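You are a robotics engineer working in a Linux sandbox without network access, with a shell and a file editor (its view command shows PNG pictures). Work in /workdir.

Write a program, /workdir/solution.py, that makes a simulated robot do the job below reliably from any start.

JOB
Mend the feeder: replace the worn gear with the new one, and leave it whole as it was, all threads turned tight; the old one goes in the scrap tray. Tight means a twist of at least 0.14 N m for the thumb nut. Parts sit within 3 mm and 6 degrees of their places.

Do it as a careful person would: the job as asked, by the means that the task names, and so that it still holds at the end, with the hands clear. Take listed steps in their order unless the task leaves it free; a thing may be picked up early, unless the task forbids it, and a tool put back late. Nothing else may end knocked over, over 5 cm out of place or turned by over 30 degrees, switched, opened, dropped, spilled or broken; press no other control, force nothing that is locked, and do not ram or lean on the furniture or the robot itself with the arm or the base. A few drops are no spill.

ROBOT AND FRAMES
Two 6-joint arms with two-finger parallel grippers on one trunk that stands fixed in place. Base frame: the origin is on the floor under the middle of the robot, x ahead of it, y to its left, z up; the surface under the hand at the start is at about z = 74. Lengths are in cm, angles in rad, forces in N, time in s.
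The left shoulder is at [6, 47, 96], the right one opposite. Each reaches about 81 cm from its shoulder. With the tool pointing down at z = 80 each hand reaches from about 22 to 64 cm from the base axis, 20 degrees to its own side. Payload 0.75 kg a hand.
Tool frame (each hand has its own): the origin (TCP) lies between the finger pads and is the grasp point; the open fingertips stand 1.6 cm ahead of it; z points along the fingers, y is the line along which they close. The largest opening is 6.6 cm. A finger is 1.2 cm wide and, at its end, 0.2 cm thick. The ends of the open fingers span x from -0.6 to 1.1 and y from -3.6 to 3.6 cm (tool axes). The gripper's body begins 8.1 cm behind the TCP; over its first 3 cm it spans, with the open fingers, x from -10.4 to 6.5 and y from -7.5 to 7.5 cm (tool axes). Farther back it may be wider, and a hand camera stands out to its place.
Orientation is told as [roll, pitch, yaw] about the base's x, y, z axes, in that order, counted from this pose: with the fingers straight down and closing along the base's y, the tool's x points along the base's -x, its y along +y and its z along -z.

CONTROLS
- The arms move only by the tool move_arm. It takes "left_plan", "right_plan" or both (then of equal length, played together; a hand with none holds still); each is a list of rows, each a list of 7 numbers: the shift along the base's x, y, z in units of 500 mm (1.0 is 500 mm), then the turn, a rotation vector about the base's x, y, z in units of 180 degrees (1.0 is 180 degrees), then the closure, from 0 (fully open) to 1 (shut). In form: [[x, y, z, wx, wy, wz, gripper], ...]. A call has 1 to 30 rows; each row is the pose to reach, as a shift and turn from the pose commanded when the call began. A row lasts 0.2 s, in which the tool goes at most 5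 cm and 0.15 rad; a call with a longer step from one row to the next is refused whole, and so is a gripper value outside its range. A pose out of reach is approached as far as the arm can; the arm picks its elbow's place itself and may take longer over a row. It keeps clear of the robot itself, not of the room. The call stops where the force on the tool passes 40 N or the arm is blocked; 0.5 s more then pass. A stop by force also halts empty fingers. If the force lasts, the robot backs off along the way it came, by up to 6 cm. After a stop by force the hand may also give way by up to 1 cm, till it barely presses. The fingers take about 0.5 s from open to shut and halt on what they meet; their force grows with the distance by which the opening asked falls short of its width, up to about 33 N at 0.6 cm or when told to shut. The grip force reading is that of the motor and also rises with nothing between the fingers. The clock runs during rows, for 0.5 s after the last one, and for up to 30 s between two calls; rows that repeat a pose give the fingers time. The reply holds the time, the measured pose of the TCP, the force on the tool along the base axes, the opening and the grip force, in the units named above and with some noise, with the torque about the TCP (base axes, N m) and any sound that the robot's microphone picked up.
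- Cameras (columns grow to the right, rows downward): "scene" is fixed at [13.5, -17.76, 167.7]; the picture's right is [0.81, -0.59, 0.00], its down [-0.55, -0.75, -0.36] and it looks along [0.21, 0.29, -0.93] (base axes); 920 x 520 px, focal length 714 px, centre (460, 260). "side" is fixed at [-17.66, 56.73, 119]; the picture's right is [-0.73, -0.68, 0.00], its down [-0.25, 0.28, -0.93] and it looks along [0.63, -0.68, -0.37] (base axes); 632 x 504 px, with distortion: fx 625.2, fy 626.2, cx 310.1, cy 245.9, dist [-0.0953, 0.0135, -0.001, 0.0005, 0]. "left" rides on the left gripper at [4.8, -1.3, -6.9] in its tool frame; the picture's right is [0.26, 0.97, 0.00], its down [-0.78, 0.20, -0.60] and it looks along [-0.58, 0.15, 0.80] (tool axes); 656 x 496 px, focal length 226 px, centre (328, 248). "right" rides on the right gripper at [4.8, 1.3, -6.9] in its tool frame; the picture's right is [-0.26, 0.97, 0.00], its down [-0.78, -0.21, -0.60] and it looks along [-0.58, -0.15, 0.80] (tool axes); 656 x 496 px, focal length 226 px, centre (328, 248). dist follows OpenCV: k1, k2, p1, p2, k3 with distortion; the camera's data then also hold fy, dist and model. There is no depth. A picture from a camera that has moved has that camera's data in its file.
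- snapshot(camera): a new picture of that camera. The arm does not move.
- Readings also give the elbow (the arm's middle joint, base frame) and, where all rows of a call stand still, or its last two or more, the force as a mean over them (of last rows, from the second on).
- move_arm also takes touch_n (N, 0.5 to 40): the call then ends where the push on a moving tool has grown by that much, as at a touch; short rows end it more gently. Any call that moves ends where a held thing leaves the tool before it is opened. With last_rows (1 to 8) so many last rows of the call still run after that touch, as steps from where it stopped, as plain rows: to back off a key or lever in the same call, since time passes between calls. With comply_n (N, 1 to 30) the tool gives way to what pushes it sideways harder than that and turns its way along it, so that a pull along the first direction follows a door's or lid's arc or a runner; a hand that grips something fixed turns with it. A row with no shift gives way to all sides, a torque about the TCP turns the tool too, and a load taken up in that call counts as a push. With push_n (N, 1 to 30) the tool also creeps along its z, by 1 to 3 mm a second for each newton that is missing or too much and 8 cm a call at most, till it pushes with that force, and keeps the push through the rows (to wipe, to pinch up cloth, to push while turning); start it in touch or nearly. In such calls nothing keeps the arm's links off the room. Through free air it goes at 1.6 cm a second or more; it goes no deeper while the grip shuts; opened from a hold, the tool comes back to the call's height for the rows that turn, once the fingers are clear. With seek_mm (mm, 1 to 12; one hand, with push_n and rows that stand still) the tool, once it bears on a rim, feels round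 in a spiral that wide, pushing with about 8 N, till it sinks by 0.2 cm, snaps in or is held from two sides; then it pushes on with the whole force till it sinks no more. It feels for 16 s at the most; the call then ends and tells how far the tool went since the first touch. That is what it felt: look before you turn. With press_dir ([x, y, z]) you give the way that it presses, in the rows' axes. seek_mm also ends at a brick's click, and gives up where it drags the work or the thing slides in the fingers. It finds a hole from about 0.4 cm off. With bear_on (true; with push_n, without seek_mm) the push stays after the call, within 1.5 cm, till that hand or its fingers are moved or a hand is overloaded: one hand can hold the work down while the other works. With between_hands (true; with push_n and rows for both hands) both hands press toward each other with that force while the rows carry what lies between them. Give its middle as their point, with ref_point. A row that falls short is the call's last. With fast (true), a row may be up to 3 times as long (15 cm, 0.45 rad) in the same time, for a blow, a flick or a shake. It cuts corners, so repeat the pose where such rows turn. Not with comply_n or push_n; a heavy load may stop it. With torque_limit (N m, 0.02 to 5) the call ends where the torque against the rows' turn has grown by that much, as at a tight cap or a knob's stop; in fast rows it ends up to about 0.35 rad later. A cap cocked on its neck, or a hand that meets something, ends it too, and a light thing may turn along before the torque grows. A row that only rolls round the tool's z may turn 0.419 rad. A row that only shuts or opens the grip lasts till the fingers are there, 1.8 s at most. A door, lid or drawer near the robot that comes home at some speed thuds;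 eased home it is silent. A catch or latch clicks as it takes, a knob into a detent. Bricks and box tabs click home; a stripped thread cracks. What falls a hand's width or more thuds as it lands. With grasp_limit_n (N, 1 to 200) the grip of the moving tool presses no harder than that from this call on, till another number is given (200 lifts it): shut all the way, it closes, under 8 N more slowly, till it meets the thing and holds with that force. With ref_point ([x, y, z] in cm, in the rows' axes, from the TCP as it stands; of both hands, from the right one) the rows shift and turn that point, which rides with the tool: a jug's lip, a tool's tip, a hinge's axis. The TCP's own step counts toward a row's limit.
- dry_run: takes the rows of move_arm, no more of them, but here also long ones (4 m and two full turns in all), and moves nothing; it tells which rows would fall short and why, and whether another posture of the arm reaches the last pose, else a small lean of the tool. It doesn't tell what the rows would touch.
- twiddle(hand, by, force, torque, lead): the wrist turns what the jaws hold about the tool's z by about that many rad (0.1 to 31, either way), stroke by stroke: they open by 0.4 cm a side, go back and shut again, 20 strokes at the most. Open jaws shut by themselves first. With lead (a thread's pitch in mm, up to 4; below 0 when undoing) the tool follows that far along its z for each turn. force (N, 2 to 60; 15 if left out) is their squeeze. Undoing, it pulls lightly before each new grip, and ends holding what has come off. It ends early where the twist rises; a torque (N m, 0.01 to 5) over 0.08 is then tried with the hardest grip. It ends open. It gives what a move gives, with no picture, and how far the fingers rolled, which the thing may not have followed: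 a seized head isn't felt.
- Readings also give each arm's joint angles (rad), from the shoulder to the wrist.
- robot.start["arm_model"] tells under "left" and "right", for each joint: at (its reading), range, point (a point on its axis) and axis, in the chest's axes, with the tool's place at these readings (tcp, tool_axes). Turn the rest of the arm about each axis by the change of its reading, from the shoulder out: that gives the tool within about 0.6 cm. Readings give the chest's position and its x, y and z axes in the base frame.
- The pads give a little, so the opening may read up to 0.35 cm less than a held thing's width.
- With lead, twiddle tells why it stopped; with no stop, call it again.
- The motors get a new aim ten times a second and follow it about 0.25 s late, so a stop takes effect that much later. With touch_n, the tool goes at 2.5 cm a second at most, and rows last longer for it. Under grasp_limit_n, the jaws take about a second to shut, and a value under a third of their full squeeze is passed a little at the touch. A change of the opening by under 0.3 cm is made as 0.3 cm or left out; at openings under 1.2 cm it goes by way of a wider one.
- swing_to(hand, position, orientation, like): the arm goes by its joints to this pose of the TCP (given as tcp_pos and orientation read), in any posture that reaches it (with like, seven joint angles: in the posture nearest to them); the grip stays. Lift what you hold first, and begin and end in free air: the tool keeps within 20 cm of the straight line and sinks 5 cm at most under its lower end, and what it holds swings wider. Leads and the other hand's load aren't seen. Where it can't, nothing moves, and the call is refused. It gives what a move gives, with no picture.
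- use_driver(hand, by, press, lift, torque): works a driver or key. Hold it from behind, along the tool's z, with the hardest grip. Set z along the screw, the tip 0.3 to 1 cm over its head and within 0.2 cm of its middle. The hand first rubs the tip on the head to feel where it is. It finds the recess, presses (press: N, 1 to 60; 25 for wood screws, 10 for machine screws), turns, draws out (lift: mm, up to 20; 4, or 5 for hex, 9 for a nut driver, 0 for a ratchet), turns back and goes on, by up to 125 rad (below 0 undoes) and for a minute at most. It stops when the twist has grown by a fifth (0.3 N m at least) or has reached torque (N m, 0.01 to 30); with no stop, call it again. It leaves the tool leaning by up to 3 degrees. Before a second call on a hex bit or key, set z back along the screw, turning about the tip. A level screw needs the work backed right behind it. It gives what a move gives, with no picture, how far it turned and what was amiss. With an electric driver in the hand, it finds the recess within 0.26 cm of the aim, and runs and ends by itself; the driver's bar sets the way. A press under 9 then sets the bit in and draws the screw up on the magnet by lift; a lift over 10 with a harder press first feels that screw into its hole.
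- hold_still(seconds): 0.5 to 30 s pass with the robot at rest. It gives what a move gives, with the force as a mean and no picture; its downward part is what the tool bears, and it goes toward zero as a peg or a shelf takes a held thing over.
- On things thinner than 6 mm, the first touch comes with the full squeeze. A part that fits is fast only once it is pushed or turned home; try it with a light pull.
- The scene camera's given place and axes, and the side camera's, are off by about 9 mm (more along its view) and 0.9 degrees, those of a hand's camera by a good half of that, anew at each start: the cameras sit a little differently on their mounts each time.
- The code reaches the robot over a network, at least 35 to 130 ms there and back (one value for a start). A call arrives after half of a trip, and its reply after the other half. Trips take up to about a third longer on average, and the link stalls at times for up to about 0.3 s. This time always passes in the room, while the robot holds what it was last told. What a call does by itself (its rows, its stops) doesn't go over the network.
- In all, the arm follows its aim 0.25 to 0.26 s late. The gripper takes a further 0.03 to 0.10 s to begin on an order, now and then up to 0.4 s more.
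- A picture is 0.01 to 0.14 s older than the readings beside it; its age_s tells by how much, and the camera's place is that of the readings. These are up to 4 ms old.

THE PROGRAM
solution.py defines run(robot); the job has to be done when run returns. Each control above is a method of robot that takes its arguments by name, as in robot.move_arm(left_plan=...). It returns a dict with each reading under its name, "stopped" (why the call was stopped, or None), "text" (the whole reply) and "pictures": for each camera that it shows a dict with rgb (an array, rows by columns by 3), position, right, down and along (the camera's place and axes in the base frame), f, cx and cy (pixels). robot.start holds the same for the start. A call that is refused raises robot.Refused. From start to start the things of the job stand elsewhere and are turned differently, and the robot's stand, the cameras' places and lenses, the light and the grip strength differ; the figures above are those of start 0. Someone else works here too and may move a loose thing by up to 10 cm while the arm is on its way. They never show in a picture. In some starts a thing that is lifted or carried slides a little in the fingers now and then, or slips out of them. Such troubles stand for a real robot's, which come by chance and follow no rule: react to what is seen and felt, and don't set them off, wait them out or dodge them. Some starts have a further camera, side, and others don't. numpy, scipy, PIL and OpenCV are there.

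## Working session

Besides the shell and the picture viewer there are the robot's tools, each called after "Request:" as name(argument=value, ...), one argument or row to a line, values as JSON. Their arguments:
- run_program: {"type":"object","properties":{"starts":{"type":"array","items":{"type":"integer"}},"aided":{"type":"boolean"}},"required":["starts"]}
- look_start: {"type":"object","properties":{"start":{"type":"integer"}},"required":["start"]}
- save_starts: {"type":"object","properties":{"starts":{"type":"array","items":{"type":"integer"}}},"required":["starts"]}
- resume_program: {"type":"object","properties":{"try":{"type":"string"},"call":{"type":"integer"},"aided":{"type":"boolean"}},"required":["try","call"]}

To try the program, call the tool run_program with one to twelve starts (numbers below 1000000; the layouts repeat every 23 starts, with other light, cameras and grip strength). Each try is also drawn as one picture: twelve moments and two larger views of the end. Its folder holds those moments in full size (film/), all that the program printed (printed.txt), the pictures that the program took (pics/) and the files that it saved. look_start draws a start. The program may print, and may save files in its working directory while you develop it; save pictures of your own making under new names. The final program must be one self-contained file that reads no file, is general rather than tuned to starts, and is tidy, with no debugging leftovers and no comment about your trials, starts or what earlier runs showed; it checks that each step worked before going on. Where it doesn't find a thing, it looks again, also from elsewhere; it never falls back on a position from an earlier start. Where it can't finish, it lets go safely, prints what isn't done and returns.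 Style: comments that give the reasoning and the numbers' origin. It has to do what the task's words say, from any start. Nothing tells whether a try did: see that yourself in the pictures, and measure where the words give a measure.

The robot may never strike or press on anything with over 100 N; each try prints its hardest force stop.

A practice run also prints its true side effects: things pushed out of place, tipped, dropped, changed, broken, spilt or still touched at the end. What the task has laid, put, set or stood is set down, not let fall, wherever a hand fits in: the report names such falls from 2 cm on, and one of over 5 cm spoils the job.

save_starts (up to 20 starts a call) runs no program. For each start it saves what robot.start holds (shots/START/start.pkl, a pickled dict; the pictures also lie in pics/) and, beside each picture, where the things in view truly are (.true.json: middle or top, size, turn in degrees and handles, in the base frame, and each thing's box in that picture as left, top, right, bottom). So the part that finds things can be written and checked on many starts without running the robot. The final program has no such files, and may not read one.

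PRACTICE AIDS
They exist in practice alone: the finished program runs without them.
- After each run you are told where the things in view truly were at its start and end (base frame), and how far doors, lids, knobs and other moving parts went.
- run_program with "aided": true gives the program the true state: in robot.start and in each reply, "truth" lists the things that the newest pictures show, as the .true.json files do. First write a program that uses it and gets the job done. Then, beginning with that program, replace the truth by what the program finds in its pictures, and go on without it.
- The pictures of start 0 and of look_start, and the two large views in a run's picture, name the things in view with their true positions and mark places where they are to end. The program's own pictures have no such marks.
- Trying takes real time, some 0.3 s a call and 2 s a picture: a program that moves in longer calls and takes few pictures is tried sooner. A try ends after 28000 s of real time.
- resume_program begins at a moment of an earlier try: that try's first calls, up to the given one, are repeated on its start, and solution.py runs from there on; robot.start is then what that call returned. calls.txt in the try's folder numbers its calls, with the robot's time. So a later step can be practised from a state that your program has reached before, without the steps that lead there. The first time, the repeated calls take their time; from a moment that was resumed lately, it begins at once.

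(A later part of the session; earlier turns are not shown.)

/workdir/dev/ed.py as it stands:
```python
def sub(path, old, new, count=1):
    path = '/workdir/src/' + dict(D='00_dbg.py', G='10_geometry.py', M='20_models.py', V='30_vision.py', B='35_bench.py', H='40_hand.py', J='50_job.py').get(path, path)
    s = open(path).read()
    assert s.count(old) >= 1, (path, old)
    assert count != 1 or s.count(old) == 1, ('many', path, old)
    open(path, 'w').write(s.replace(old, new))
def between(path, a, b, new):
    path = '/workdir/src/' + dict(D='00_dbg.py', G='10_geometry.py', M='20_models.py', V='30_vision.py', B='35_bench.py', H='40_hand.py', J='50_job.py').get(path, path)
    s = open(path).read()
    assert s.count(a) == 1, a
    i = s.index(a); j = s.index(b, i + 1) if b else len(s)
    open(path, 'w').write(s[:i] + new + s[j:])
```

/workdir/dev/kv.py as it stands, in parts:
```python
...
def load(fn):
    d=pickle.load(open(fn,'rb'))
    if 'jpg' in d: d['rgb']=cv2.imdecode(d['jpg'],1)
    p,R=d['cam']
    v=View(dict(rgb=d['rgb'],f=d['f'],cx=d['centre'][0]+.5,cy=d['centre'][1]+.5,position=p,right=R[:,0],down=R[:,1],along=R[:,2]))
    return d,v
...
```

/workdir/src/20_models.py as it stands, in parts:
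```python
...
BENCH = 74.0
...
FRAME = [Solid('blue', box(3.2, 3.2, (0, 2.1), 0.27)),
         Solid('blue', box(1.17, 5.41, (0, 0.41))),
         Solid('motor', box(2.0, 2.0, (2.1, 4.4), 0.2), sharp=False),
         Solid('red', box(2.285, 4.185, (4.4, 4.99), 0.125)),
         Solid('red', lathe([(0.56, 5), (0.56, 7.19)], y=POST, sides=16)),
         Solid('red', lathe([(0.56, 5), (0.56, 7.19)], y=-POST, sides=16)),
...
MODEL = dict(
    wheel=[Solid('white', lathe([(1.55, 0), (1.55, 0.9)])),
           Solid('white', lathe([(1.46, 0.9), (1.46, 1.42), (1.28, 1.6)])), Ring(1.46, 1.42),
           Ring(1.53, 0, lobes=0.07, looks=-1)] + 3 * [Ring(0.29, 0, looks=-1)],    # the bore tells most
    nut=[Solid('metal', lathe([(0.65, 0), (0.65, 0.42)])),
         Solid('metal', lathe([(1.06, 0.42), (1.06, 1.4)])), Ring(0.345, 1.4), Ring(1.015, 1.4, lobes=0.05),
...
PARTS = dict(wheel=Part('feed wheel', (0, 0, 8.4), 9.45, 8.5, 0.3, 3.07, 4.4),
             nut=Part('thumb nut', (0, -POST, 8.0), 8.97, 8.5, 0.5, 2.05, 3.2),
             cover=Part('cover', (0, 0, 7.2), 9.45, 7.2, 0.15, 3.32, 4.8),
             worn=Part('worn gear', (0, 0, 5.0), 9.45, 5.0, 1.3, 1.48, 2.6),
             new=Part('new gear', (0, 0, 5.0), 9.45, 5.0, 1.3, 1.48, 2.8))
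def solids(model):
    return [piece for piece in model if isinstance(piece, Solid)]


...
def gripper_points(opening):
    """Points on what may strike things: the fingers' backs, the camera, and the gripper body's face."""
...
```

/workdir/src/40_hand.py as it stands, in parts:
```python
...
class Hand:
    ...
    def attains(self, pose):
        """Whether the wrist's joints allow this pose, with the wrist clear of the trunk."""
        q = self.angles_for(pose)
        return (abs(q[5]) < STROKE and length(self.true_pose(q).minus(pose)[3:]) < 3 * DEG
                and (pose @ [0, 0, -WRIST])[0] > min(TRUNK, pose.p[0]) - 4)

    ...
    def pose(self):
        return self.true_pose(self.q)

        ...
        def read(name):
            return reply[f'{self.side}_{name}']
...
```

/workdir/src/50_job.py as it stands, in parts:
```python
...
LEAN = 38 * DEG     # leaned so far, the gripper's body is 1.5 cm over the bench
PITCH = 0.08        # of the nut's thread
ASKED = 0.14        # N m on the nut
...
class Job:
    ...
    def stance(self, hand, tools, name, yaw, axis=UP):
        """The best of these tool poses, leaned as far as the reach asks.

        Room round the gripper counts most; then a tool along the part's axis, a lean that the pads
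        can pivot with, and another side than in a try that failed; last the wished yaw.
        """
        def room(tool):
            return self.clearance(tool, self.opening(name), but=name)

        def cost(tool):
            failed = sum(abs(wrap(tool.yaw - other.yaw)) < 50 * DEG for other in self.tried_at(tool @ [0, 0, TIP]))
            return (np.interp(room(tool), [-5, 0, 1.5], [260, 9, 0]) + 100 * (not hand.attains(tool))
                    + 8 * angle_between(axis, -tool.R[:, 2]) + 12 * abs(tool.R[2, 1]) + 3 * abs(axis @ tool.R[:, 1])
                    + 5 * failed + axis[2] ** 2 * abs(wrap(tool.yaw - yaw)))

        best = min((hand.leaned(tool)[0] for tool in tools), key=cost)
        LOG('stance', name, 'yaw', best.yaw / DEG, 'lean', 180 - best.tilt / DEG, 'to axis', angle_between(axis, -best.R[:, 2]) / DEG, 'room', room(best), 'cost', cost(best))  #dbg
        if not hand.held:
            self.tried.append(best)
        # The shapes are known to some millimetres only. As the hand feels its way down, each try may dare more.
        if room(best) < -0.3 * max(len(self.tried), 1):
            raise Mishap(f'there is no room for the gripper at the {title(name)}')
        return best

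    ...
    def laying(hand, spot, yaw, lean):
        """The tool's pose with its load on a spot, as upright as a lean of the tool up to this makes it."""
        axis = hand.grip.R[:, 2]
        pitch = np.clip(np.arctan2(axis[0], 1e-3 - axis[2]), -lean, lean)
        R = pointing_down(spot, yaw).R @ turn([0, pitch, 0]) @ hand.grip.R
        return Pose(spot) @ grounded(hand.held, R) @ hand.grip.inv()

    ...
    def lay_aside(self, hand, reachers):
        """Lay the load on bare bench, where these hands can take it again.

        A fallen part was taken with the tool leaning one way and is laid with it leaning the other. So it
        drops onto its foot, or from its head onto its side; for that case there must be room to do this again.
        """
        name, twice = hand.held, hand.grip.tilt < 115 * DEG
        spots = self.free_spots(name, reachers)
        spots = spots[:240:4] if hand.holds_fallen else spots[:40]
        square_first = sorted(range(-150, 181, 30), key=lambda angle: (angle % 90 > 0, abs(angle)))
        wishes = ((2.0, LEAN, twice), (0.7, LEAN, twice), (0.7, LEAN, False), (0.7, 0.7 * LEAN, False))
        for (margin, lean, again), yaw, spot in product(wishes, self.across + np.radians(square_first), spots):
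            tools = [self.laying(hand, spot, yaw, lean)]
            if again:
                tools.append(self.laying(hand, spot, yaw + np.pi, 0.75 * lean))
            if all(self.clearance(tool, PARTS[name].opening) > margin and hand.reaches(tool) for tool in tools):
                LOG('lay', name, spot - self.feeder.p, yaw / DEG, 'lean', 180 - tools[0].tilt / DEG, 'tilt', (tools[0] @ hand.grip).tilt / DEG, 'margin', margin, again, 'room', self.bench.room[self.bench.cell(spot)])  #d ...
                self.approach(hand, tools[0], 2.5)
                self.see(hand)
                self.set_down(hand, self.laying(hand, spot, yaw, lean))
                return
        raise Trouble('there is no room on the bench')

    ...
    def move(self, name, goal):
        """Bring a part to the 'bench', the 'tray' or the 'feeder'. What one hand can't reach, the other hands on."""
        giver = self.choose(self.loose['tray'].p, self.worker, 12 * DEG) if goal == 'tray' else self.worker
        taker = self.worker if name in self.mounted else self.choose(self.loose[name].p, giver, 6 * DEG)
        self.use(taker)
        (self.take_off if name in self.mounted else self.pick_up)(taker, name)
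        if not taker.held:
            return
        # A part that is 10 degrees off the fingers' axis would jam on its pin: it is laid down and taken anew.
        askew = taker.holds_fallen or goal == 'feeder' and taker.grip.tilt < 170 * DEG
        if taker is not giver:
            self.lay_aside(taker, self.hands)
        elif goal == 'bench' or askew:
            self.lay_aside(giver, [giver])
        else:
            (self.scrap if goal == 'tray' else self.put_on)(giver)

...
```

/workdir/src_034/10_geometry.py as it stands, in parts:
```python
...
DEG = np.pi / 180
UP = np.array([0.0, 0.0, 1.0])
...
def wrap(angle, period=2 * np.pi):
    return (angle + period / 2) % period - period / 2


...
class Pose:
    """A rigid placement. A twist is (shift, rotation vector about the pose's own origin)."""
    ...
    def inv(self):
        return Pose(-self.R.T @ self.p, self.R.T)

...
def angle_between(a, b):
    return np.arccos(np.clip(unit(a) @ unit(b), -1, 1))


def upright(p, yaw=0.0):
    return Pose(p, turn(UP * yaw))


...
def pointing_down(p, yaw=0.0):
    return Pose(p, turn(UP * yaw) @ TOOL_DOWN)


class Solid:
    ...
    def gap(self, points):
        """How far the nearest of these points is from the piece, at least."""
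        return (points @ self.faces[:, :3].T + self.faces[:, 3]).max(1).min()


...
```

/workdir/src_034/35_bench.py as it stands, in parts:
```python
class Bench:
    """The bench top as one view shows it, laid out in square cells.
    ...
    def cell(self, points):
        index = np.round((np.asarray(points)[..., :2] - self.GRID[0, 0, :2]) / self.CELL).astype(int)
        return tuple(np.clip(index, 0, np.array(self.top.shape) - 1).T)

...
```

```bash
cd /workdir && awk '/^MOVE put on wheel/{c++} c>=1 && c<=4' runs/037_start1115/log.txt | grep -vE "^   step|^fixed" | cut -c1-170 | head -90; grep -E "^spot wheel" runs/037_start1115/log.txt | cut -c1-120; ls runs/037_start1115/*.pkl | tail -45 | sed 's/.*\///' | tr '\n' ' '
```

```text
MOVE put on wheel #554
stance wheel yaw -90.70 lean 20.00 to axis 20.00 room 2.93 cost 2.79
PIC k041_wheel_pick_up
   way wheel 0 -0.66 0 0.86 107 0.65 0 0 [41.04 25.93 74.84] 0.38
   way wheel 90 82.72 0 0.43 110 0.25 0 0 [41.03 26.86 75.46] 90.52
   way wheel 90 93.45 0 0.45 109 0.21 0 0 [40.97 26.85 75.46] 91.90
   way wheel 90 60.16 0 0.51 103 0.26 0 0 [41.08 26.55 75.36] 94.75
   way wheel 90 121.33 0 0.36 109 0.20 0 0 [40.91 26.79 75.46] 87.62
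   way wheel 180 -0.66 0 0.50 165 0.44 0 0 [41.03 25.85 74.34] 179.52
spot wheel 1.51 tilt 0.00 [-4.24  9.71 -0.04] moved [-0.01 -0.01 -0.03]
      TRUE wheel [-4.3  9.6 -0. ] est-true [ 0.06  0.11 -0.04] yaw -90.00 tilt 0 est tilt 0.00
PIC k042_wheel_pick_up
   way wheel 0 -0.66 0 0.86 116 0.54 0 0 [41.04 25.87 74.81] 0.43
   way wheel 90 -100.36 0 0.30 199 0.28 0 0 [41.16 25.44 75.78] 92.43
   way wheel 90 58.52 0 0.35 113 0.32 0 0 [41.55 25.66 75.66] 89.92
   way wheel 90 80.64 0 0.38 119 0.28 0 0 [41.21 25.33 75.77] 86.22
   way wheel 90 93.82 0 0.61 115 0.46 0 0 [41.07 25.57 75.36] 93.78
   way wheel 180 -0.66 0 0.50 187 0.41 0 0 [41.04 25.81 74.38] 179.75
spot wheel 1.40 tilt 0.00 [-4.24  9.65 -0.06] moved [ 0.   -0.06 -0.02]
      TRUE wheel [-4.3  9.6 -0. ] est-true [ 0.06  0.05 -0.06] yaw -90.00 tilt 0 est tilt 0.00
shut #575 p [-4.38  9.33  0.31] off [-0.14 -0.09] lean [ 0.4 19.9] B 6.3 F [-3  1] tw 0.09 w 3.08 q2 1.96 lead [ -2  -4 -10  -9  -1   7]
lay wheel [-4.27  9.79  0.  ] -90.70 lean 20.32 tilt 0.02 margin 2.00 False room 5.30
held wheel 0.74 76 [ 0.07  0.01  0.01 -0.25  0.49  0.02] | 0.75 77 [ 0.07  0.01  0.01 -0.27  0.45  0.03]
      TRUE wheel [-4.1  9.7  2.9] est-true [0.08 0.05 0.  ] yaw -89.00 tilt 1 est tilt 0.97
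PIC k043_wheel_lay_aside
open #589 p [-4.25  9.4   0.38] off  lean [ 0.  20.1] B -3.2 F [1 0] tw -0.02 w 4.38 q2 1.96 lead [  0 -22  -9   4   2  -2]
PIC k044_wheel_set_down
   way wheel 0 -0.71 0 0.83 110 0.66 0 0 [40.9  26.01 74.88] 0.52
   way wheel 90 37.46 0 0.45 107 0.25 0 0 [41.01 26.67 75.54] 87.67
   way wheel 90 58.38 0 0.49 111 0.28 0 0 [40.95 26.76 75.37] 90.58
   way wheel 90 119.33 0 0.32 114 0.14 0 0 [40.74 26.87 75.5 ] 89.03
   way wheel 90 98.47 0 0.43 110 0.24 0 0 [40.84 26.83 75.31] 93.35
   way wheel 180 -0.71 0 0.50 173 0.41 0 0 [40.89 25.91 74.36] 179.41
spot wheel 1.48 tilt 0.00 [-4.37  9.8  -0.  ] moved [-0.03  0.03 -0.  ]
      TRUE wheel [-4.4  9.7 -0. ] est-true [ 0.03  0.1  -0.  ] yaw -89.00 tilt 0 est tilt 0.00
MOVE put on wheel #593
stance wheel yaw -90.70 lean 20.00 to axis 20.00 room 2.93 cost 2.79
PIC k045_wheel_pick_up
   way wheel 0 -0.71 0 0.87 105 0.65 0 0 [40.93 25.96 74.83] 0.11
   way wheel 90 -25.75 0 0.37 170 0.17 0 0 [41.13 26.39 75.37] 96.32
   way wheel 90 96.51 0 0.50 108 0.23 0 0 [40.82 26.87 75.46] 92.54
   way wheel 90 62.68 0 0.53 102 0.25 0 0 [40.96 26.58 75.35] 95.04
   way wheel 90 120.22 0 0.44 106 0.25 0 0 [40.83 26.86 75.47] 89.53
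   way wheel 180 -0.71 0 0.53 164 0.43 0 0 [40.94 25.98 74.41] 179.80
spot wheel 1.51 tilt 0.00 [-4.34  9.74 -0.05] moved [ 0.03 -0.06 -0.05]
      TRUE wheel [-4.4  9.7 -0. ] est-true [ 0.06  0.04 -0.05] yaw -89.00 tilt 0 est tilt 0.00
PIC k046_wheel_pick_up
   way wheel 0 -0.71 0 0.84 115 0.59 0 0 [40.95 25.94 74.83] 0.34
   way wheel 90 80.28 0 0.40 117 0.34 0 0 [41.13 25.39 75.78] 86.48
   way wheel 90 57.11 0 0.39 113 0.32 0 0 [41.47 25.74 75.68] 89.77
   way wheel 90 94.76 0 0.62 115 0.53 0 0 [40.97 25.61 75.33] 94.19
   way wheel 90 111.91 0 0.45 123 0.41 0 0 [41.32 26.19 75.63] 91.10
   way wheel 180 -0.71 0 0.49 188 0.42 0 0 [40.95 25.83 74.36] 179.71
spot wheel 1.43 tilt 0.00 [-4.32  9.73 -0.05] moved [ 0.02 -0.01 -0.  ]
      TRUE wheel [-4.4  9.7 -0. ] est-true [ 0.08  0.03 -0.05] yaw -89.00 tilt 0 est tilt 0.00
shut #611 p [-4.53  9.48  0.37] off [-0.21 -0.02] lean [ 0.2 20.2] B 9.6 F [-2  4] tw -0.04 w 3.08 q2 1.97 lead [ 4 -5 -8  0 -7  3]
lay wheel [-4.27  9.79  0.  ] -90.70 lean 20.64 tilt 0.02 margin 2.00 False room 5.30
held wheel 0.77 79 [ 0.04  0.01 -0.04 -0.32  0.56  0.06] | 0.77 79 [ 0.04  0.01 -0.04 -0.32  0.56  0.06]
      TRUE wheel [-4.2  9.5  3. ] est-true [ 0.06  0.07 -0.  ] yaw -90.00 tilt 1 est tilt 1.07
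PIC k047_wheel_lay_aside
open #625 p [-4.25  9.6   0.39] off  lean [-0.2 20.1] B -3.0 F [1 0] tw -0.02 w 4.38 q2 1.97 lead [  0 -22  -9   4   3  -1]
PIC k048_wheel_set_down
   way wheel 0 0.13 0 0.82 108 0.66 0 0 [40.89 26.07 74.86] 0.38
   way wheel 90 -98.79 0 0.44 180 0.33 0 0 [40.89 26.27 75.04] 95.79
   way wheel 90 81.87 0 0.45 111 0.25 0 0 [40.88 26.94 75.37] 94.61
   way wheel 90 116.82 0 0.36 114 0.15 0 0 [40.69 26.96 75.46] 89.50
   way wheel 90 97.86 0 0.37 112 0.21 0 0 [40.84 26.98 75.38] 94.43
   way wheel 180 0.13 0 0.51 176 0.37 0 0 [40.89 26.19 74.54] 179.86
spot wheel 1.49 tilt 0.00 [-4.38  9.86 -0.02] moved [-0.02  0.01 -0.02]
      TRUE wheel [-4.4  9.8 -0. ] est-true [ 0.02  0.06 -0.02] yaw -89.00 tilt 0 est tilt 0.00
MOVE put on wheel #629
stance wheel yaw -90.70 lean 20.00 to axis 20.00 room 2.92 cost 2.79
PIC k049_wheel_pick_up
   way wheel 0 0.13 0 0.86 105 0.64 0 0 [40.91 26.05 74.85] 0.21
   way wheel 90 -22.19 0 0.38 173 0.19 0 0 [41.09 26.59 75.35] 98.51
   way wheel 90 92.79 0 0.51 108 0.29 0 0 [40.76 26.9  75.38] 92.38
   way wheel 90 61.69 0 0.45 106 0.28 0 0 [40.96 26.85 75.4 ] 89.14
   way wheel 90 123.97 0 0.45 103 0.22 0 0 [40.8  26.72 75.36] 93.27
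   way wheel 180 0.13 0 0.57 164 0.45 0 0 [40.92 26.   74.38] 179.54
spot wheel 1.50 tilt 0.00 [-4.37  9.84 -0.03] moved [ 0.01 -0.02 -0.02]
      TRUE wheel [-4.4  9.8 -0. ] est-true [ 0.03  0.04 -0.03] yaw -89.00 tilt 0 est tilt 0.00
PIC k050_wheel_pick_up
   way wheel 0 0.13 0 0.82 113 0.57 0 0 [40.92 26.01 74.83] 0.14
   way wheel 90 91.98 0 0.52 122 0.32 0 0 [40.85 26.14 75.48] 86.14
   way wheel 90 112.06 0 0.50 117 0.38 0 0 [41.28 26.16 75.55] 90.95
   way wheel 90 61.29 0 0.39 115 0.32 0 0 [41.39 25.81 75.72] 84.92
   way wheel 90 101.17 0 0.49 117 0.35 0 0 [41.03 26.   75.45] 89.80
   way wheel 180 0.13 0 0.55 185 0.43 0 0 [40.93 25.92 74.37] 179.55
spot wheel 1.40 tilt 0.00 [-4.36  9.8  -0.05] moved [ 0.01 -0.04 -0.02]
      TRUE wheel [-4.4  9.8 -0. ] est-true [ 0.04 -0.   -0.05] yaw -89.00 tilt 0 est tilt 0.00
spot wheel 1.54 tilt 0.00 [-4.22  9.73 -0.01] moved [ 0.01 -0.04 -0.01]
spot wheel 1.51 tilt 0.00 [-4.24  9.71 -0.04] moved [-0.01 -0.01 -0.03]
spot wheel 1.40 tilt 0.00 [-4.24  9.65 -0.06] moved [ 0.   -0.06 -0.02]
spot wheel 1.48 tilt 0.00 [-4.37  9.8  -0.  ] moved [-0.03  0.03 -0.  ]
spot wheel 1.51 tilt 0.00 [-4.34  9.74 -0.05] moved [ 0.03 -0.06 -0.05]
spot wheel 1.43 tilt 0.00 [-4.32  9.73 -0.05] moved [ 0.02 -0.01 -0.  ]
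spot wheel 1.49 tilt 0.00 [-4.38  9.86 -0.02] moved [-0.02  0.01 -0.02]
spot wheel 1.50 tilt 0.00 [-4.37  9.84 -0.03] moved [ 0.01 -0.02 -0.02]
spot wheel 1.40 tilt 0.00 [-4.36  9.8  -0.05] moved [ 0.01 -0.04 -0.02]
spot wheel 1.50 tilt 0.00 [-4.22  9.94  0.01] moved [0.02 0.1  0.01]
spot wheel 1.51 tilt 0.00 [-4.21  9.92 -0.02] moved [ 0.01 -0.02 -0.03]
spot wheel 1.44 tilt 0.00 [-4.18  9.85 -0.08] moved [ 0.03 -0.07 -0.06]
spot wheel 1.53 tilt 0.00 [-4.35  9.77 -0.01] moved [-0.07  0.03 -0.01]
spot wheel 1.50 tilt 0.00 [-4.33  9.79 -0.02] moved [ 0.02  0.02 -0.  ]
spot wheel 1.45 tilt 0.00 [-4.3   9.73 -0.03] moved [ 0.03 -0.05 -0.02]
spot wheel 1.46 tilt 0.00 [-4.26  9.79 -0.  ] moved [ 0.06  0.01 -0.  ]
spot wheel 1.48 tilt 0.00 [-4.25  9.79 -0.01] moved [ 0.01 -0.01 -0.01]
spot wheel 1.41 tilt 0.00 [-4.22  9.75 -0.04] moved [ 0.03 -0.04 -0.03]
spot wheel 1.49 tilt 0.00 [-4.29  9.84  0.  ] moved [-0.01  0.04  0.  ]
spot wheel 1.46 tilt 0.00 [-4.29  9.83 -0.01] moved [-0.   -0.01 -0.01]
spot wheel 1.41 tilt 0.00 [-4.24  9.81 -0.02] moved [ 0.06 -0.02 -0.01]
spot wheel 1.47 tilt 0.00 [-4.51  9.78  0.  ] moved [-0.07 -0.01  0.  ]
spot wheel 1.48 tilt 0.00 [-4.5   9.82  0.01] moved [0.01 0.03 0.01]
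spot wheel 1.42 tilt 0.00 [-4.45  9.75 -0.03] moved [ 0.05 -0.07 -0.05]
spot wheel 1.55 tilt 0.00 [-4.27  9.82 -0.  ] moved [-0.02  0.01 -0.  ]
spot wheel 1.53 tilt 0.00 [-4.25  9.83  0.  ] moved [0.02 0.01 0.  ]
spot wheel 1.39 tilt 0.00 [-4.26  9.82 -0.01] moved [-0.01 -0.01 -0.01]
spot wheel 1.45 tilt 0.00 [-4.41  9.74  0.01] moved [0.02 0.01 0.01]
spot wheel 1.52 tilt 0.00 [-4.42  9.75  0.02] moved [-0.    0.01  0.01]
spot wheel 1.40 tilt 0.00 [-4.39  9.72 -0.01] moved [ 0.03 -0.03 -0.02]
spot wheel 1.52 tilt 0.00 [-4.25  9.83  0.01] moved [-0.01  0.07  0.01]
spot wheel 1.49 tilt 0.00 [-4.24  9.83 -0.  ] moved [ 0.01 -0.   -0.01]
spot wheel 1.39 tilt 0.00 [-4.2   9.81 -0.02] moved [ 0.04 -0.03 -0.02]
spot wheel 1.48 tilt 0.00 [-4.24  9.77  0.  ] moved [0.01 0.03 0.  ]
spot wheel 1.52 tilt 0.00 [-4.21  9.78  0.01] moved [0.03 0.01 0.01]
spot wheel 1.42 tilt 0.00 [-4.2   9.72 -0.03] moved [ 0.01 -0.06 -0.04]
spot wheel 1.54 tilt 0.00 [-4.08  9.81  0.01] moved [0.03 0.06 0.01]
spot wheel 1.47 tilt 0.00 [-4.1  9.8  0. ] moved [-0.02 -0.01 -0.01]
spot wheel 1.45 tilt 0.00 [-4.05  9.73 -0.05] moved [ 0.05 -0.07 -0.05]
spot wheel 1.51 tilt 0.00 [-4.37  9.7   0.01] moved [-0.05  0.03  0.01]
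spot wheel 1.49 tilt 0.00 [-4.34  9.68 -0.02] moved [ 0.03 -0.03 -0.03]
spot wheel 1.40 tilt 0.00 [-4.34  9.67 -0.02] moved [-0.   -0.01 -0.  ]
spot wheel 1.49 tilt 0.00 [-4.4   9.81 -0.01] moved [-0.04  0.05 -0.01]
spot wheel 1.53 tilt 0.00 [-4.42  9.83 -0.01] moved [-0.01  0.02 -0.  ]
spot wheel 1.37 tilt 0.00 [-4.39  9.78 -0.03] moved [ 0.03 -0.04 -0.02]
spot wheel 1.49 tilt 0.00 [-4.23  9.8  -0.  ] moved [ 0.04  0.07 -0.  ]
spot wheel 1.48 tilt 0.00 [-4.23  9.82 -0.  ] moved [0.   0.02 0.  ]
spot wheel 1.40 tilt 0.00 [-4.2   9.79 -0.01] moved [ 0.03 -0.03 -0.01]
spot wheel 1.50 tilt 0.00 [-4.37  9.78 -0.01] moved [-0.02 -0.01 -0.01]
k060_wheel_set_down.pkl k061_wheel_pick_up.pkl k062_wheel_pick_up.pkl k063_wheel_lay_aside.pkl k064_wheel_set_down.pkl k065_wheel_pick_up.pkl k066_wheel_pick_up.pkl k067_wheel_lay_aside.pkl k068_wheel_set_down.pkl k069_wheel_pick_up.pkl k070_wheel_pick_up.pkl k071_wheel_lay_aside.pkl k072_wheel_set_down.pkl k073_wheel_pick_up.pkl k074_wheel_pick_up.pkl k075_wheel_lay_aside.pkl k076_wheel_set_down.pkl k077_wheel_pick_up.pkl k078_wheel_pick_up.pkl k079_wheel_lay_aside.pkl k080_wheel_set_down.pkl k081_wheel_pick_up.pkl k082_wheel_pick_up.pkl k083_wheel_lay_aside.pkl k084_wheel_set_down.pkl k085_wheel_pick_up.pkl k086_wheel_pick_up.pkl k087_wheel_lay_aside.pkl k088_wheel_set_down.pkl k089_wheel_pick_up.pkl k090_wheel_pick_up.pkl k091_wheel_lay_aside.pkl k092_wheel_set_down.pkl k093_wheel_pick_up.pkl k094_wheel_pick_up.pkl k095_wheel_lay_aside.pkl k096_wheel_set_down.pkl k097_wheel_pick_up.pkl k098_wheel_pick_up.pkl k099_wheel_lay_aside.pkl k100_wheel_set_down.pkl k101_wheel_pick_up.pkl k102_wheel_pick_up.pkl k103_wheel_lay_aside.pkl k104_wheel_set_down.pkl 
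```

```bash
cd /workdir && grep -E "^lay |^stance|^MOVE" runs/037_start1115/log.txt | head -24 | cut -c1-150; cat src/35_bench.py; grep -hE "^lay " runs/03[12367]*/log.txt | awk '{for(i=1;i<=NF;i++) if($i=="margin") print $2,$(i+1)}' | sort | uniq -c; grep -hE "^stance" runs/0{28,31,32,33}*/log.txt | awk '$9>9 {print}' | head -40
```

```text
MOVE take off wheel #3
lay wheel [-4.27  9.79  0.  ] -90.70 lean 0.06 tilt 0.00 margin 0.70 False room 5.30
MOVE take off nut #49
lay nut [1.73 9.79 0.  ] -90.70 lean 43.00 tilt 43.09 margin 0.70 False room 4.28
MOVE take off cover #153
lay cover [-14.27  -0.21   0.  ] -90.70 lean 0.33 tilt 0.00 margin 2.00 False room 8.25
MOVE scrap worn #193
stance worn yaw -60.70 lean 0.01 to axis 0.01 room 1.83 cost 0.52
stance worn yaw -60.70 lean 0.29 to axis 0.29 room 1.90 cost 0.62
MOVE put on new #244
stance new yaw -90.70 lean 0.00 to axis 0.00 room 5.02 cost 0.00
MOVE put on cover #311
stance cover yaw -90.48 lean 0.00 to axis 0.00 room 3.82 cost 0.00
MOVE put on nut #368
stance nut yaw -94.36 lean 38.00 to axis 8.00 room 1.80 cost 1.15
MOVE fasten nut #409
MOVE put on wheel #554
stance wheel yaw -90.70 lean 20.00 to axis 20.00 room 2.93 cost 2.79
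lay wheel [-4.27  9.79  0.  ] -90.70 lean 20.32 tilt 0.02 margin 2.00 False room 5.30
MOVE put on wheel #593
stance wheel yaw -90.70 lean 20.00 to axis 20.00 room 2.93 cost 2.79
lay wheel [-4.27  9.79  0.  ] -90.70 lean 20.64 tilt 0.02 margin 2.00 False room 5.30
MOVE put on wheel #629
stance wheel yaw -90.70 lean 20.00 to axis 20.00 room 2.92 cost 2.79


class Bench:
    """The bench top as one view shows it, laid out in square cells.

    `bare` is where the bench's own colour shows. `top` also takes in whatever is narrower than
    16 cm, so the things of the job lie within it, and the leaflet with its drawings does not.
    """

    CELL = 0.25
    GRID = np.stack(np.meshgrid(np.arange(10, 80, CELL), np.arange(-50, 50, CELL), [BENCH], indexing='ij'), -1)[:, :, 0]

    def __init__(self, view):
        pixels = view.project(self.GRID).astype(np.float32)
        flat = cv2.remap(view.smooth, pixels[..., 0], pixels[..., 1], cv2.INTER_LINEAR)
        # The hands' common working area is mostly bare. The bench's tint varies by 0.015 across it,
        # and is 0.04 or more from that of grey and white things.
        working = (np.abs(self.GRID[..., :2] - [40, 5]) < [10, 20]).all(-1) & view.inside(pixels)
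        self.colour = np.median(tint(flat[working]), axis=0)
        bare = (np.abs(tint(flat) - self.colour) < [0.03, 0.025, 0.45]).all(-1).astype(np.uint8)
        pieces = cv2.connectedComponents(cv2.morphologyEx(bare, cv2.MORPH_OPEN, self.disc(1)))[1]
        self.bare = pieces == np.bincount(pieces[working])[1:].argmax() + 1
        rim = len(self.disc(16))
        top = cv2.morphologyEx(np.pad(self.bare, rim).astype(np.uint8), cv2.MORPH_CLOSE, self.disc(16))
        self.top = top[rim:-rim, rim:-rim] > 0
        self.room, self.inland, self.outside = (distance_transform_edt(np.pad(mask, 1))[1:-1, 1:-1] * self.CELL
                                                for mask in (self.bare, self.top, ~self.top))

    def disc(self, diameter):
        return cv2.getStructuringElement(cv2.MORPH_ELLIPSE, (int(diameter / self.CELL) | 1,) * 2)

    def cell(self, points):
        index = np.round((np.asarray(points)[..., :2] - self.GRID[0, 0, :2]) / self.CELL).astype(int)
        return tuple(np.clip(index, 0, np.array(self.top.shape) - 1).T)

    def gap(self, points):
        """How far points keep from what borders the top. That is taken to rise at 50 degrees, as the leaflet does."""
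        out = self.outside[self.cell(points)] - self.inland[self.cell(points)]
        return ((points[:, 2] - BENCH) * np.cos(50 * DEG) - out * np.sin(50 * DEG)).min()
     22 cover 2.00
      2 new 0.70
      4 new 2.00
      5 nut 0.70
     19 nut 2.00
      1 wheel 0.70
     40 wheel 2.00
      7 worn 2.00
stance worn yaw -104.20 lean 9.09 to axis 9.09 room 1.16 cost 4.77
stance worn yaw -103.93 lean 9.44 to axis 9.44 room 1.20 cost 4.61
stance worn yaw -105.30 lean 10.01 to axis 10.01 room 1.09 cost 5.45
stance worn yaw -104.85 lean 9.23 to axis 9.23 room 1.17 cost 4.68
stance cover yaw 52.79 lean 20.49 to axis 20.49 room -0.79 cost 54.26
stance cover yaw 52.76 lean 20.49 to axis 20.49 room -0.79 cost 59.27
stance cover yaw 52.76 lean 20.49 to axis 20.49 room -0.79 cost 64.27
stance cover yaw 52.77 lean 20.49 to axis 20.49 room -0.79 cost 69.27
stance cover yaw 52.77 lean 20.49 to axis 20.49 room -0.79 cost 74.27
stance cover yaw -139.70 lean 27.99 to axis 27.99 room -0.57 cost 143.69
stance nut yaw 138.90 lean 19.77 to axis 19.77 room 1.66 cost 5.11
stance nut yaw -71.10 lean 20.00 to axis 20.00 room 0.68 cost 8.25
stance nut yaw 168.74 lean 27.90 to axis 112.52 room -0.48 cost 52.45
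stance nut yaw -71.10 lean 20.00 to axis 20.00 room 0.68 cost 8.25
stance nut yaw -86.10 lean 20.00 to axis 20.00 room 0.70 cost 7.84
stance nut yaw 78.90 lean 20.00 to axis 20.00 room 0.48 cost 12.08
stance nut yaw 108.90 lean 20.00 to axis 20.00 room 1.77 cost 10.41
stance wheel yaw -26.10 lean 20.00 to axis 20.00 room 3.13 cost 4.10
stance wheel yaw 33.90 lean 20.00 to axis 20.00 room 3.13 cost 5.15
stance nut yaw -90.57 lean 28.50 to axis 151.50 room 1.74 cost 21.15
stance nut yaw -99.56 lean 19.00 to axis 71.00 room 2.18 cost 9.91
stance nut yaw 78.41 lean 9.50 to axis 80.50 room 2.59 cost 11.24
stance nut yaw -102.19 lean 19.00 to axis 71.00 room 2.13 cost 14.91
```

```bash
cd /workdir && cat > dev/l1.py <<'E'
__name__='x'
exec(open('/workdir/dev/kv.py').read())
d,v=load('/workdir/runs/037_start1115/k001_scene.pkl')
bench=Bench(v)
d2,_=load(sorted(glob.glob('/workdir/runs/037_start1115/k*wheel_lay_aside.pkl'))[0])
F=Pose(*d2['F']); print(F.p,F.yaw/DEG)
bodies=[(FRAME,F)]+[(MODEL[n],F@Pose(PARTS[n].seat)) for n in d2['on']]+[(MODEL[n],Pose(*p)) for n,p in d2['loose'].items()]
spot=F.p+[-4.27,9.79,0]
own=gripper_points(4.4)
for a in range(-180,180,30):
    tool=pointing_down(spot+UP*1.9,F.yaw+a*DEG)@Pose([-.25,0,0])
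    points, body = tool @ own, tool @ own[own[:, 2] < -5]
    high = body[:, 2] - BENCH
    print(a,round(bench.gap(points),2),[round(min(piece.gap(pose.inv()@points) for piece in solids(m)),2) for m,pose in bodies])
im=np.zeros(bench.top.shape+(3,),'u1'); im[bench.top]=90; im[bench.bare]=200
cv2.circle(im,tuple(int(i) for i in bench.cell(spot))[::-1],6,(0,0,255),1)
cv2.imwrite('/workdir/v/l1.png',np.vstack([cv2.resize(im[::-1,::-1],(920,644)),d['rgb'][...,::-1]]))
E
python3 dev/l1.py
```

```text
[45.27 16.21 74.  ] -0.6961041840783981
-180 12.78 [np.float64(0.42), np.float64(3.02), np.float64(0.04), np.float64(4.48), np.float64(5.66), np.float64(7.42)]
-150 11.79 [np.float64(0.92), np.float64(3.02), np.float64(0.54), np.float64(4.91), np.float64(6.69), np.float64(5.06)]
-120 12.56 [np.float64(0.9), np.float64(3.02), np.float64(0.43), np.float64(1.74), np.float64(7.8), np.float64(4.62)]
-90 13.41 [np.float64(0.72), np.float64(3.02), np.float64(2.0), np.float64(1.32), np.float64(7.8), np.float64(4.48)]
-60 12.85 [np.float64(0.55), np.float64(3.02), np.float64(2.0), np.float64(1.79), np.float64(7.05), np.float64(5.32)]
-30 11.6 [np.float64(0.6), np.float64(3.02), np.float64(2.0), np.float64(0.6), np.float64(6.03), np.float64(5.56)]
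0 12.78 [np.float64(0.47), np.float64(3.02), np.float64(0.14), np.float64(4.45), np.float64(5.69), np.float64(5.24)]
30 11.22 [np.float64(0.87), np.float64(3.02), np.float64(0.49), np.float64(4.94), np.float64(6.11), np.float64(4.97)]
60 11.75 [np.float64(0.86), np.float64(3.02), np.float64(0.34), np.float64(2.92), np.float64(5.1), np.float64(4.62)]
90 12.17 [np.float64(0.57), np.float64(2.16), np.float64(-0.1), np.float64(5.32), np.float64(5.17), np.float64(4.51)]
120 10.98 [np.float64(0.62), np.float64(2.91), np.float64(-0.1), np.float64(5.7), np.float64(5.56), np.float64(5.32)]
150 11.79 [np.float64(0.04), np.float64(2.49), np.float64(-0.1), np.float64(3.31), np.float64(6.02), np.float64(7.6)]
```

View /workdir/v/l1.png

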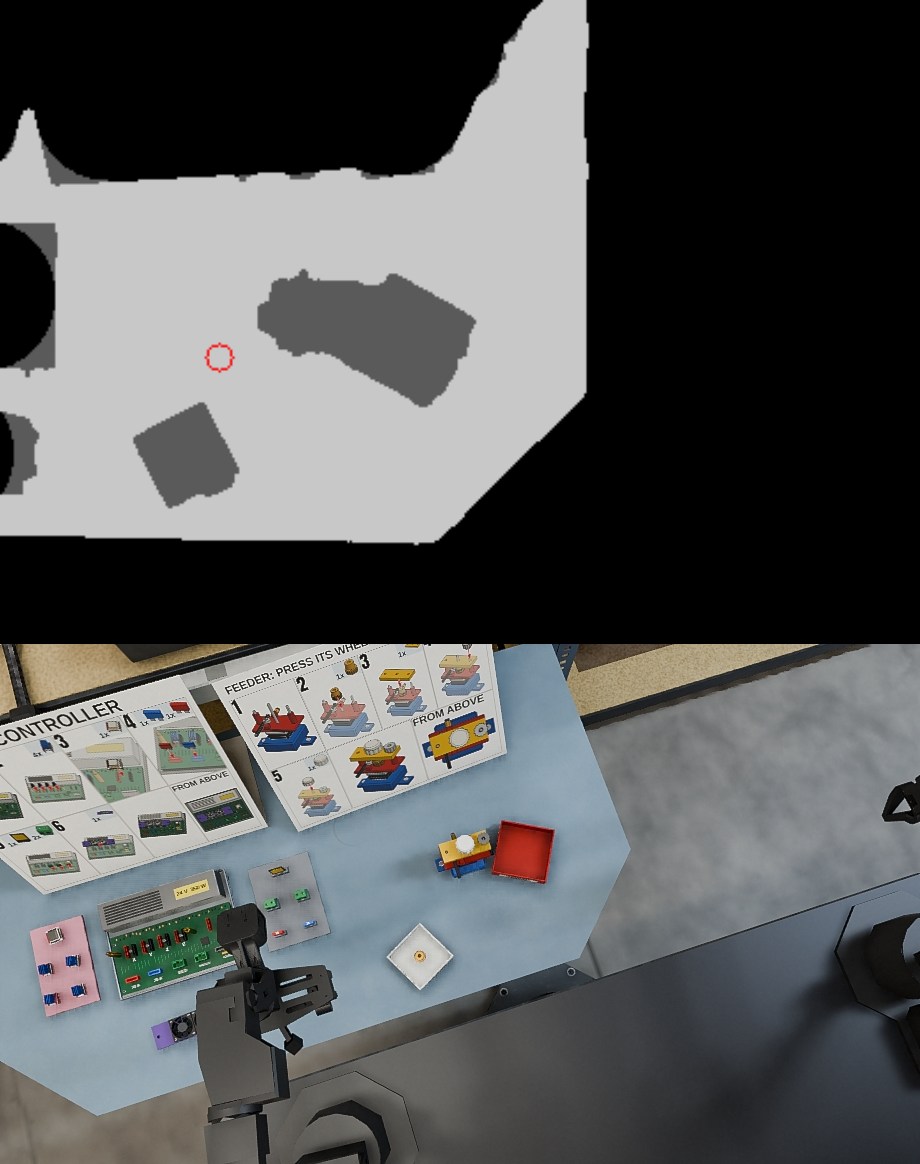

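```bash
cd /workdir/dev && python3 - <<'E'
from ed import *
sub('J', '''PITCH = 0.08 ''', '''ASKEW = 10 * DEG    # a part that is so far off the fingers' axis would jam on its pin
PITCH = 0.08 ''')
sub('J', '''        Room round the gripper counts most; then a tool along the part's axis, a lean that the pads
        can pivot with, and another side than in a try that failed; last the wished yaw.
''', '''        Room round the gripper counts most; then a tool along the part's axis, a lean that the pads
        can pivot with, and another side than in a try that failed; last the wished yaw. A part that is
        taken askew has to be laid down once more, which is only worth it with under 0.3 cm of room.
''')
sub('J', '''            return (np.interp(room(tool), [-5, 0, 1.5], [260, 9, 0]) + 100 * (not hand.attains(tool))
                    + 8 * angle_between(axis, -tool.R[:, 2]) + 12 * abs(tool.R[2, 1]) + 3 * abs(axis @ tool.R[:, 1])
                    + 5 * failed + axis[2] ** 2 * abs(wrap(tool.yaw - yaw)))
''', '''            askew = np.interp(angle_between(axis, -tool.R[:, 2]), [0, ASKEW, 2 * ASKEW, np.pi], [0, 1.4, 7.2, 29.5])
            return (np.interp(room(tool), [-5, 0, 1.5], [260, 9, 0]) + 100 * (not hand.attains(tool))
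                    + askew + 12 * abs(tool.R[2, 1]) + 3 * abs(axis @ tool.R[:, 1])
                    + 5 * failed + axis[2] ** 2 * abs(wrap(tool.yaw - yaw)))
''')
sub('J', '''        """Lay the load on bare bench, where these hands can take it again.
''', '''        """Lay the load on bare bench, where these hands can take it again with the tool upright.
''')
between('J', '''        spots = spots[:240:4] if hand.holds_fallen''', '''            if again:''', '''        yaws = self.across + np.radians(sorted(range(-150, 181, 30), key=lambda angle: (angle % 90 > 0, abs(angle))))
        places = [*product(yaws, spots[:40]), *product(yaws, spots[40:240:4])]      # the best 40 cm2, then 200 more
        wishes = ((2.0, LEAN, twice), (0.7, LEAN, twice), (0.7, LEAN, False), (0.7, 0.7 * LEAN, False))
        for (margin, lean, again), (yaw, spot) in product(wishes, places):
            tools = [self.laying(hand, spot, yaw, lean), self.laying(hand, spot, yaw, 0)]
''')
sub('J', '''        # A part that is 10 degrees off the fingers' axis would jam on its pin: it is laid down and taken anew.
        askew = taker.holds_fallen or goal == 'feeder' and taker.grip.tilt < 170 * DEG
''', '''        askew = taker.holds_fallen or goal == 'feeder' and taker.grip.tilt < np.pi - ASKEW
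''')
E
cd ..; grep -n "def lay_aside" -A26 src/50_job.py; dev/build.sh; awk 'length>120' <(cat src/[1-5]*.py | grep -v '#dbg')
```

```text
438:    def lay_aside(self, hand, reachers):
439-        """Lay the load on bare bench, where these hands can take it again with the tool upright.
440-
441-        A fallen part was taken with the tool leaning one way and is laid with it leaning the other. So it
442-        drops onto its foot, or from its head onto its side; for that case there must be room to do this again.
443-        """
444-        name, twice = hand.held, hand.grip.tilt < 115 * DEG
445-        spots = self.free_spots(name, reachers)
446-        yaws = self.across + np.radians(sorted(range(-150, 181, 30), key=lambda angle: (angle % 90 > 0, abs(angle))))
447-        places = [*product(yaws, spots[:40]), *product(yaws, spots[40:240:4])]      # the best 40 cm2, then 200 more
448-        wishes = ((2.0, LEAN, twice), (0.7, LEAN, twice), (0.7, LEAN, False), (0.7, 0.7 * LEAN, False))
449-        for (margin, lean, again), (yaw, spot) in product(wishes, places):
450-            tools = [self.laying(hand, spot, yaw, lean), self.laying(hand, spot, yaw, 0)]
451-            if again:
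452-                tools.append(self.laying(hand, spot, yaw + np.pi, 0.75 * lean))
453-            if all(self.clearance(tool, PARTS[name].opening) > margin and hand.reaches(tool) for tool in tools):
454-                LOG('lay', name, spot - self.feeder.p, yaw / DEG, 'lean', 180 - tools[0].tilt / DEG, 'tilt', (tools[0] @ hand.grip).tilt / DEG, 'margin', margin, again, 'room', self.bench.room[self.bench.cell(spot)])  #dbg
455-                self.approach(hand, tools[0], 2.5)
456-                self.see(hand)
457-                self.set_down(hand, self.laying(hand, spot, yaw, lean))
458-                return
459-        raise Trouble('there is no room on the bench')
460-
461-    def scrap(self, hand):
462-        """Stand the worn gear in the tray; in a far tray, 1.5 cm to the near side."""
463-        def aim(yaws):
464-            tray = self.loose['tray'].p + UP * FLOOR
```

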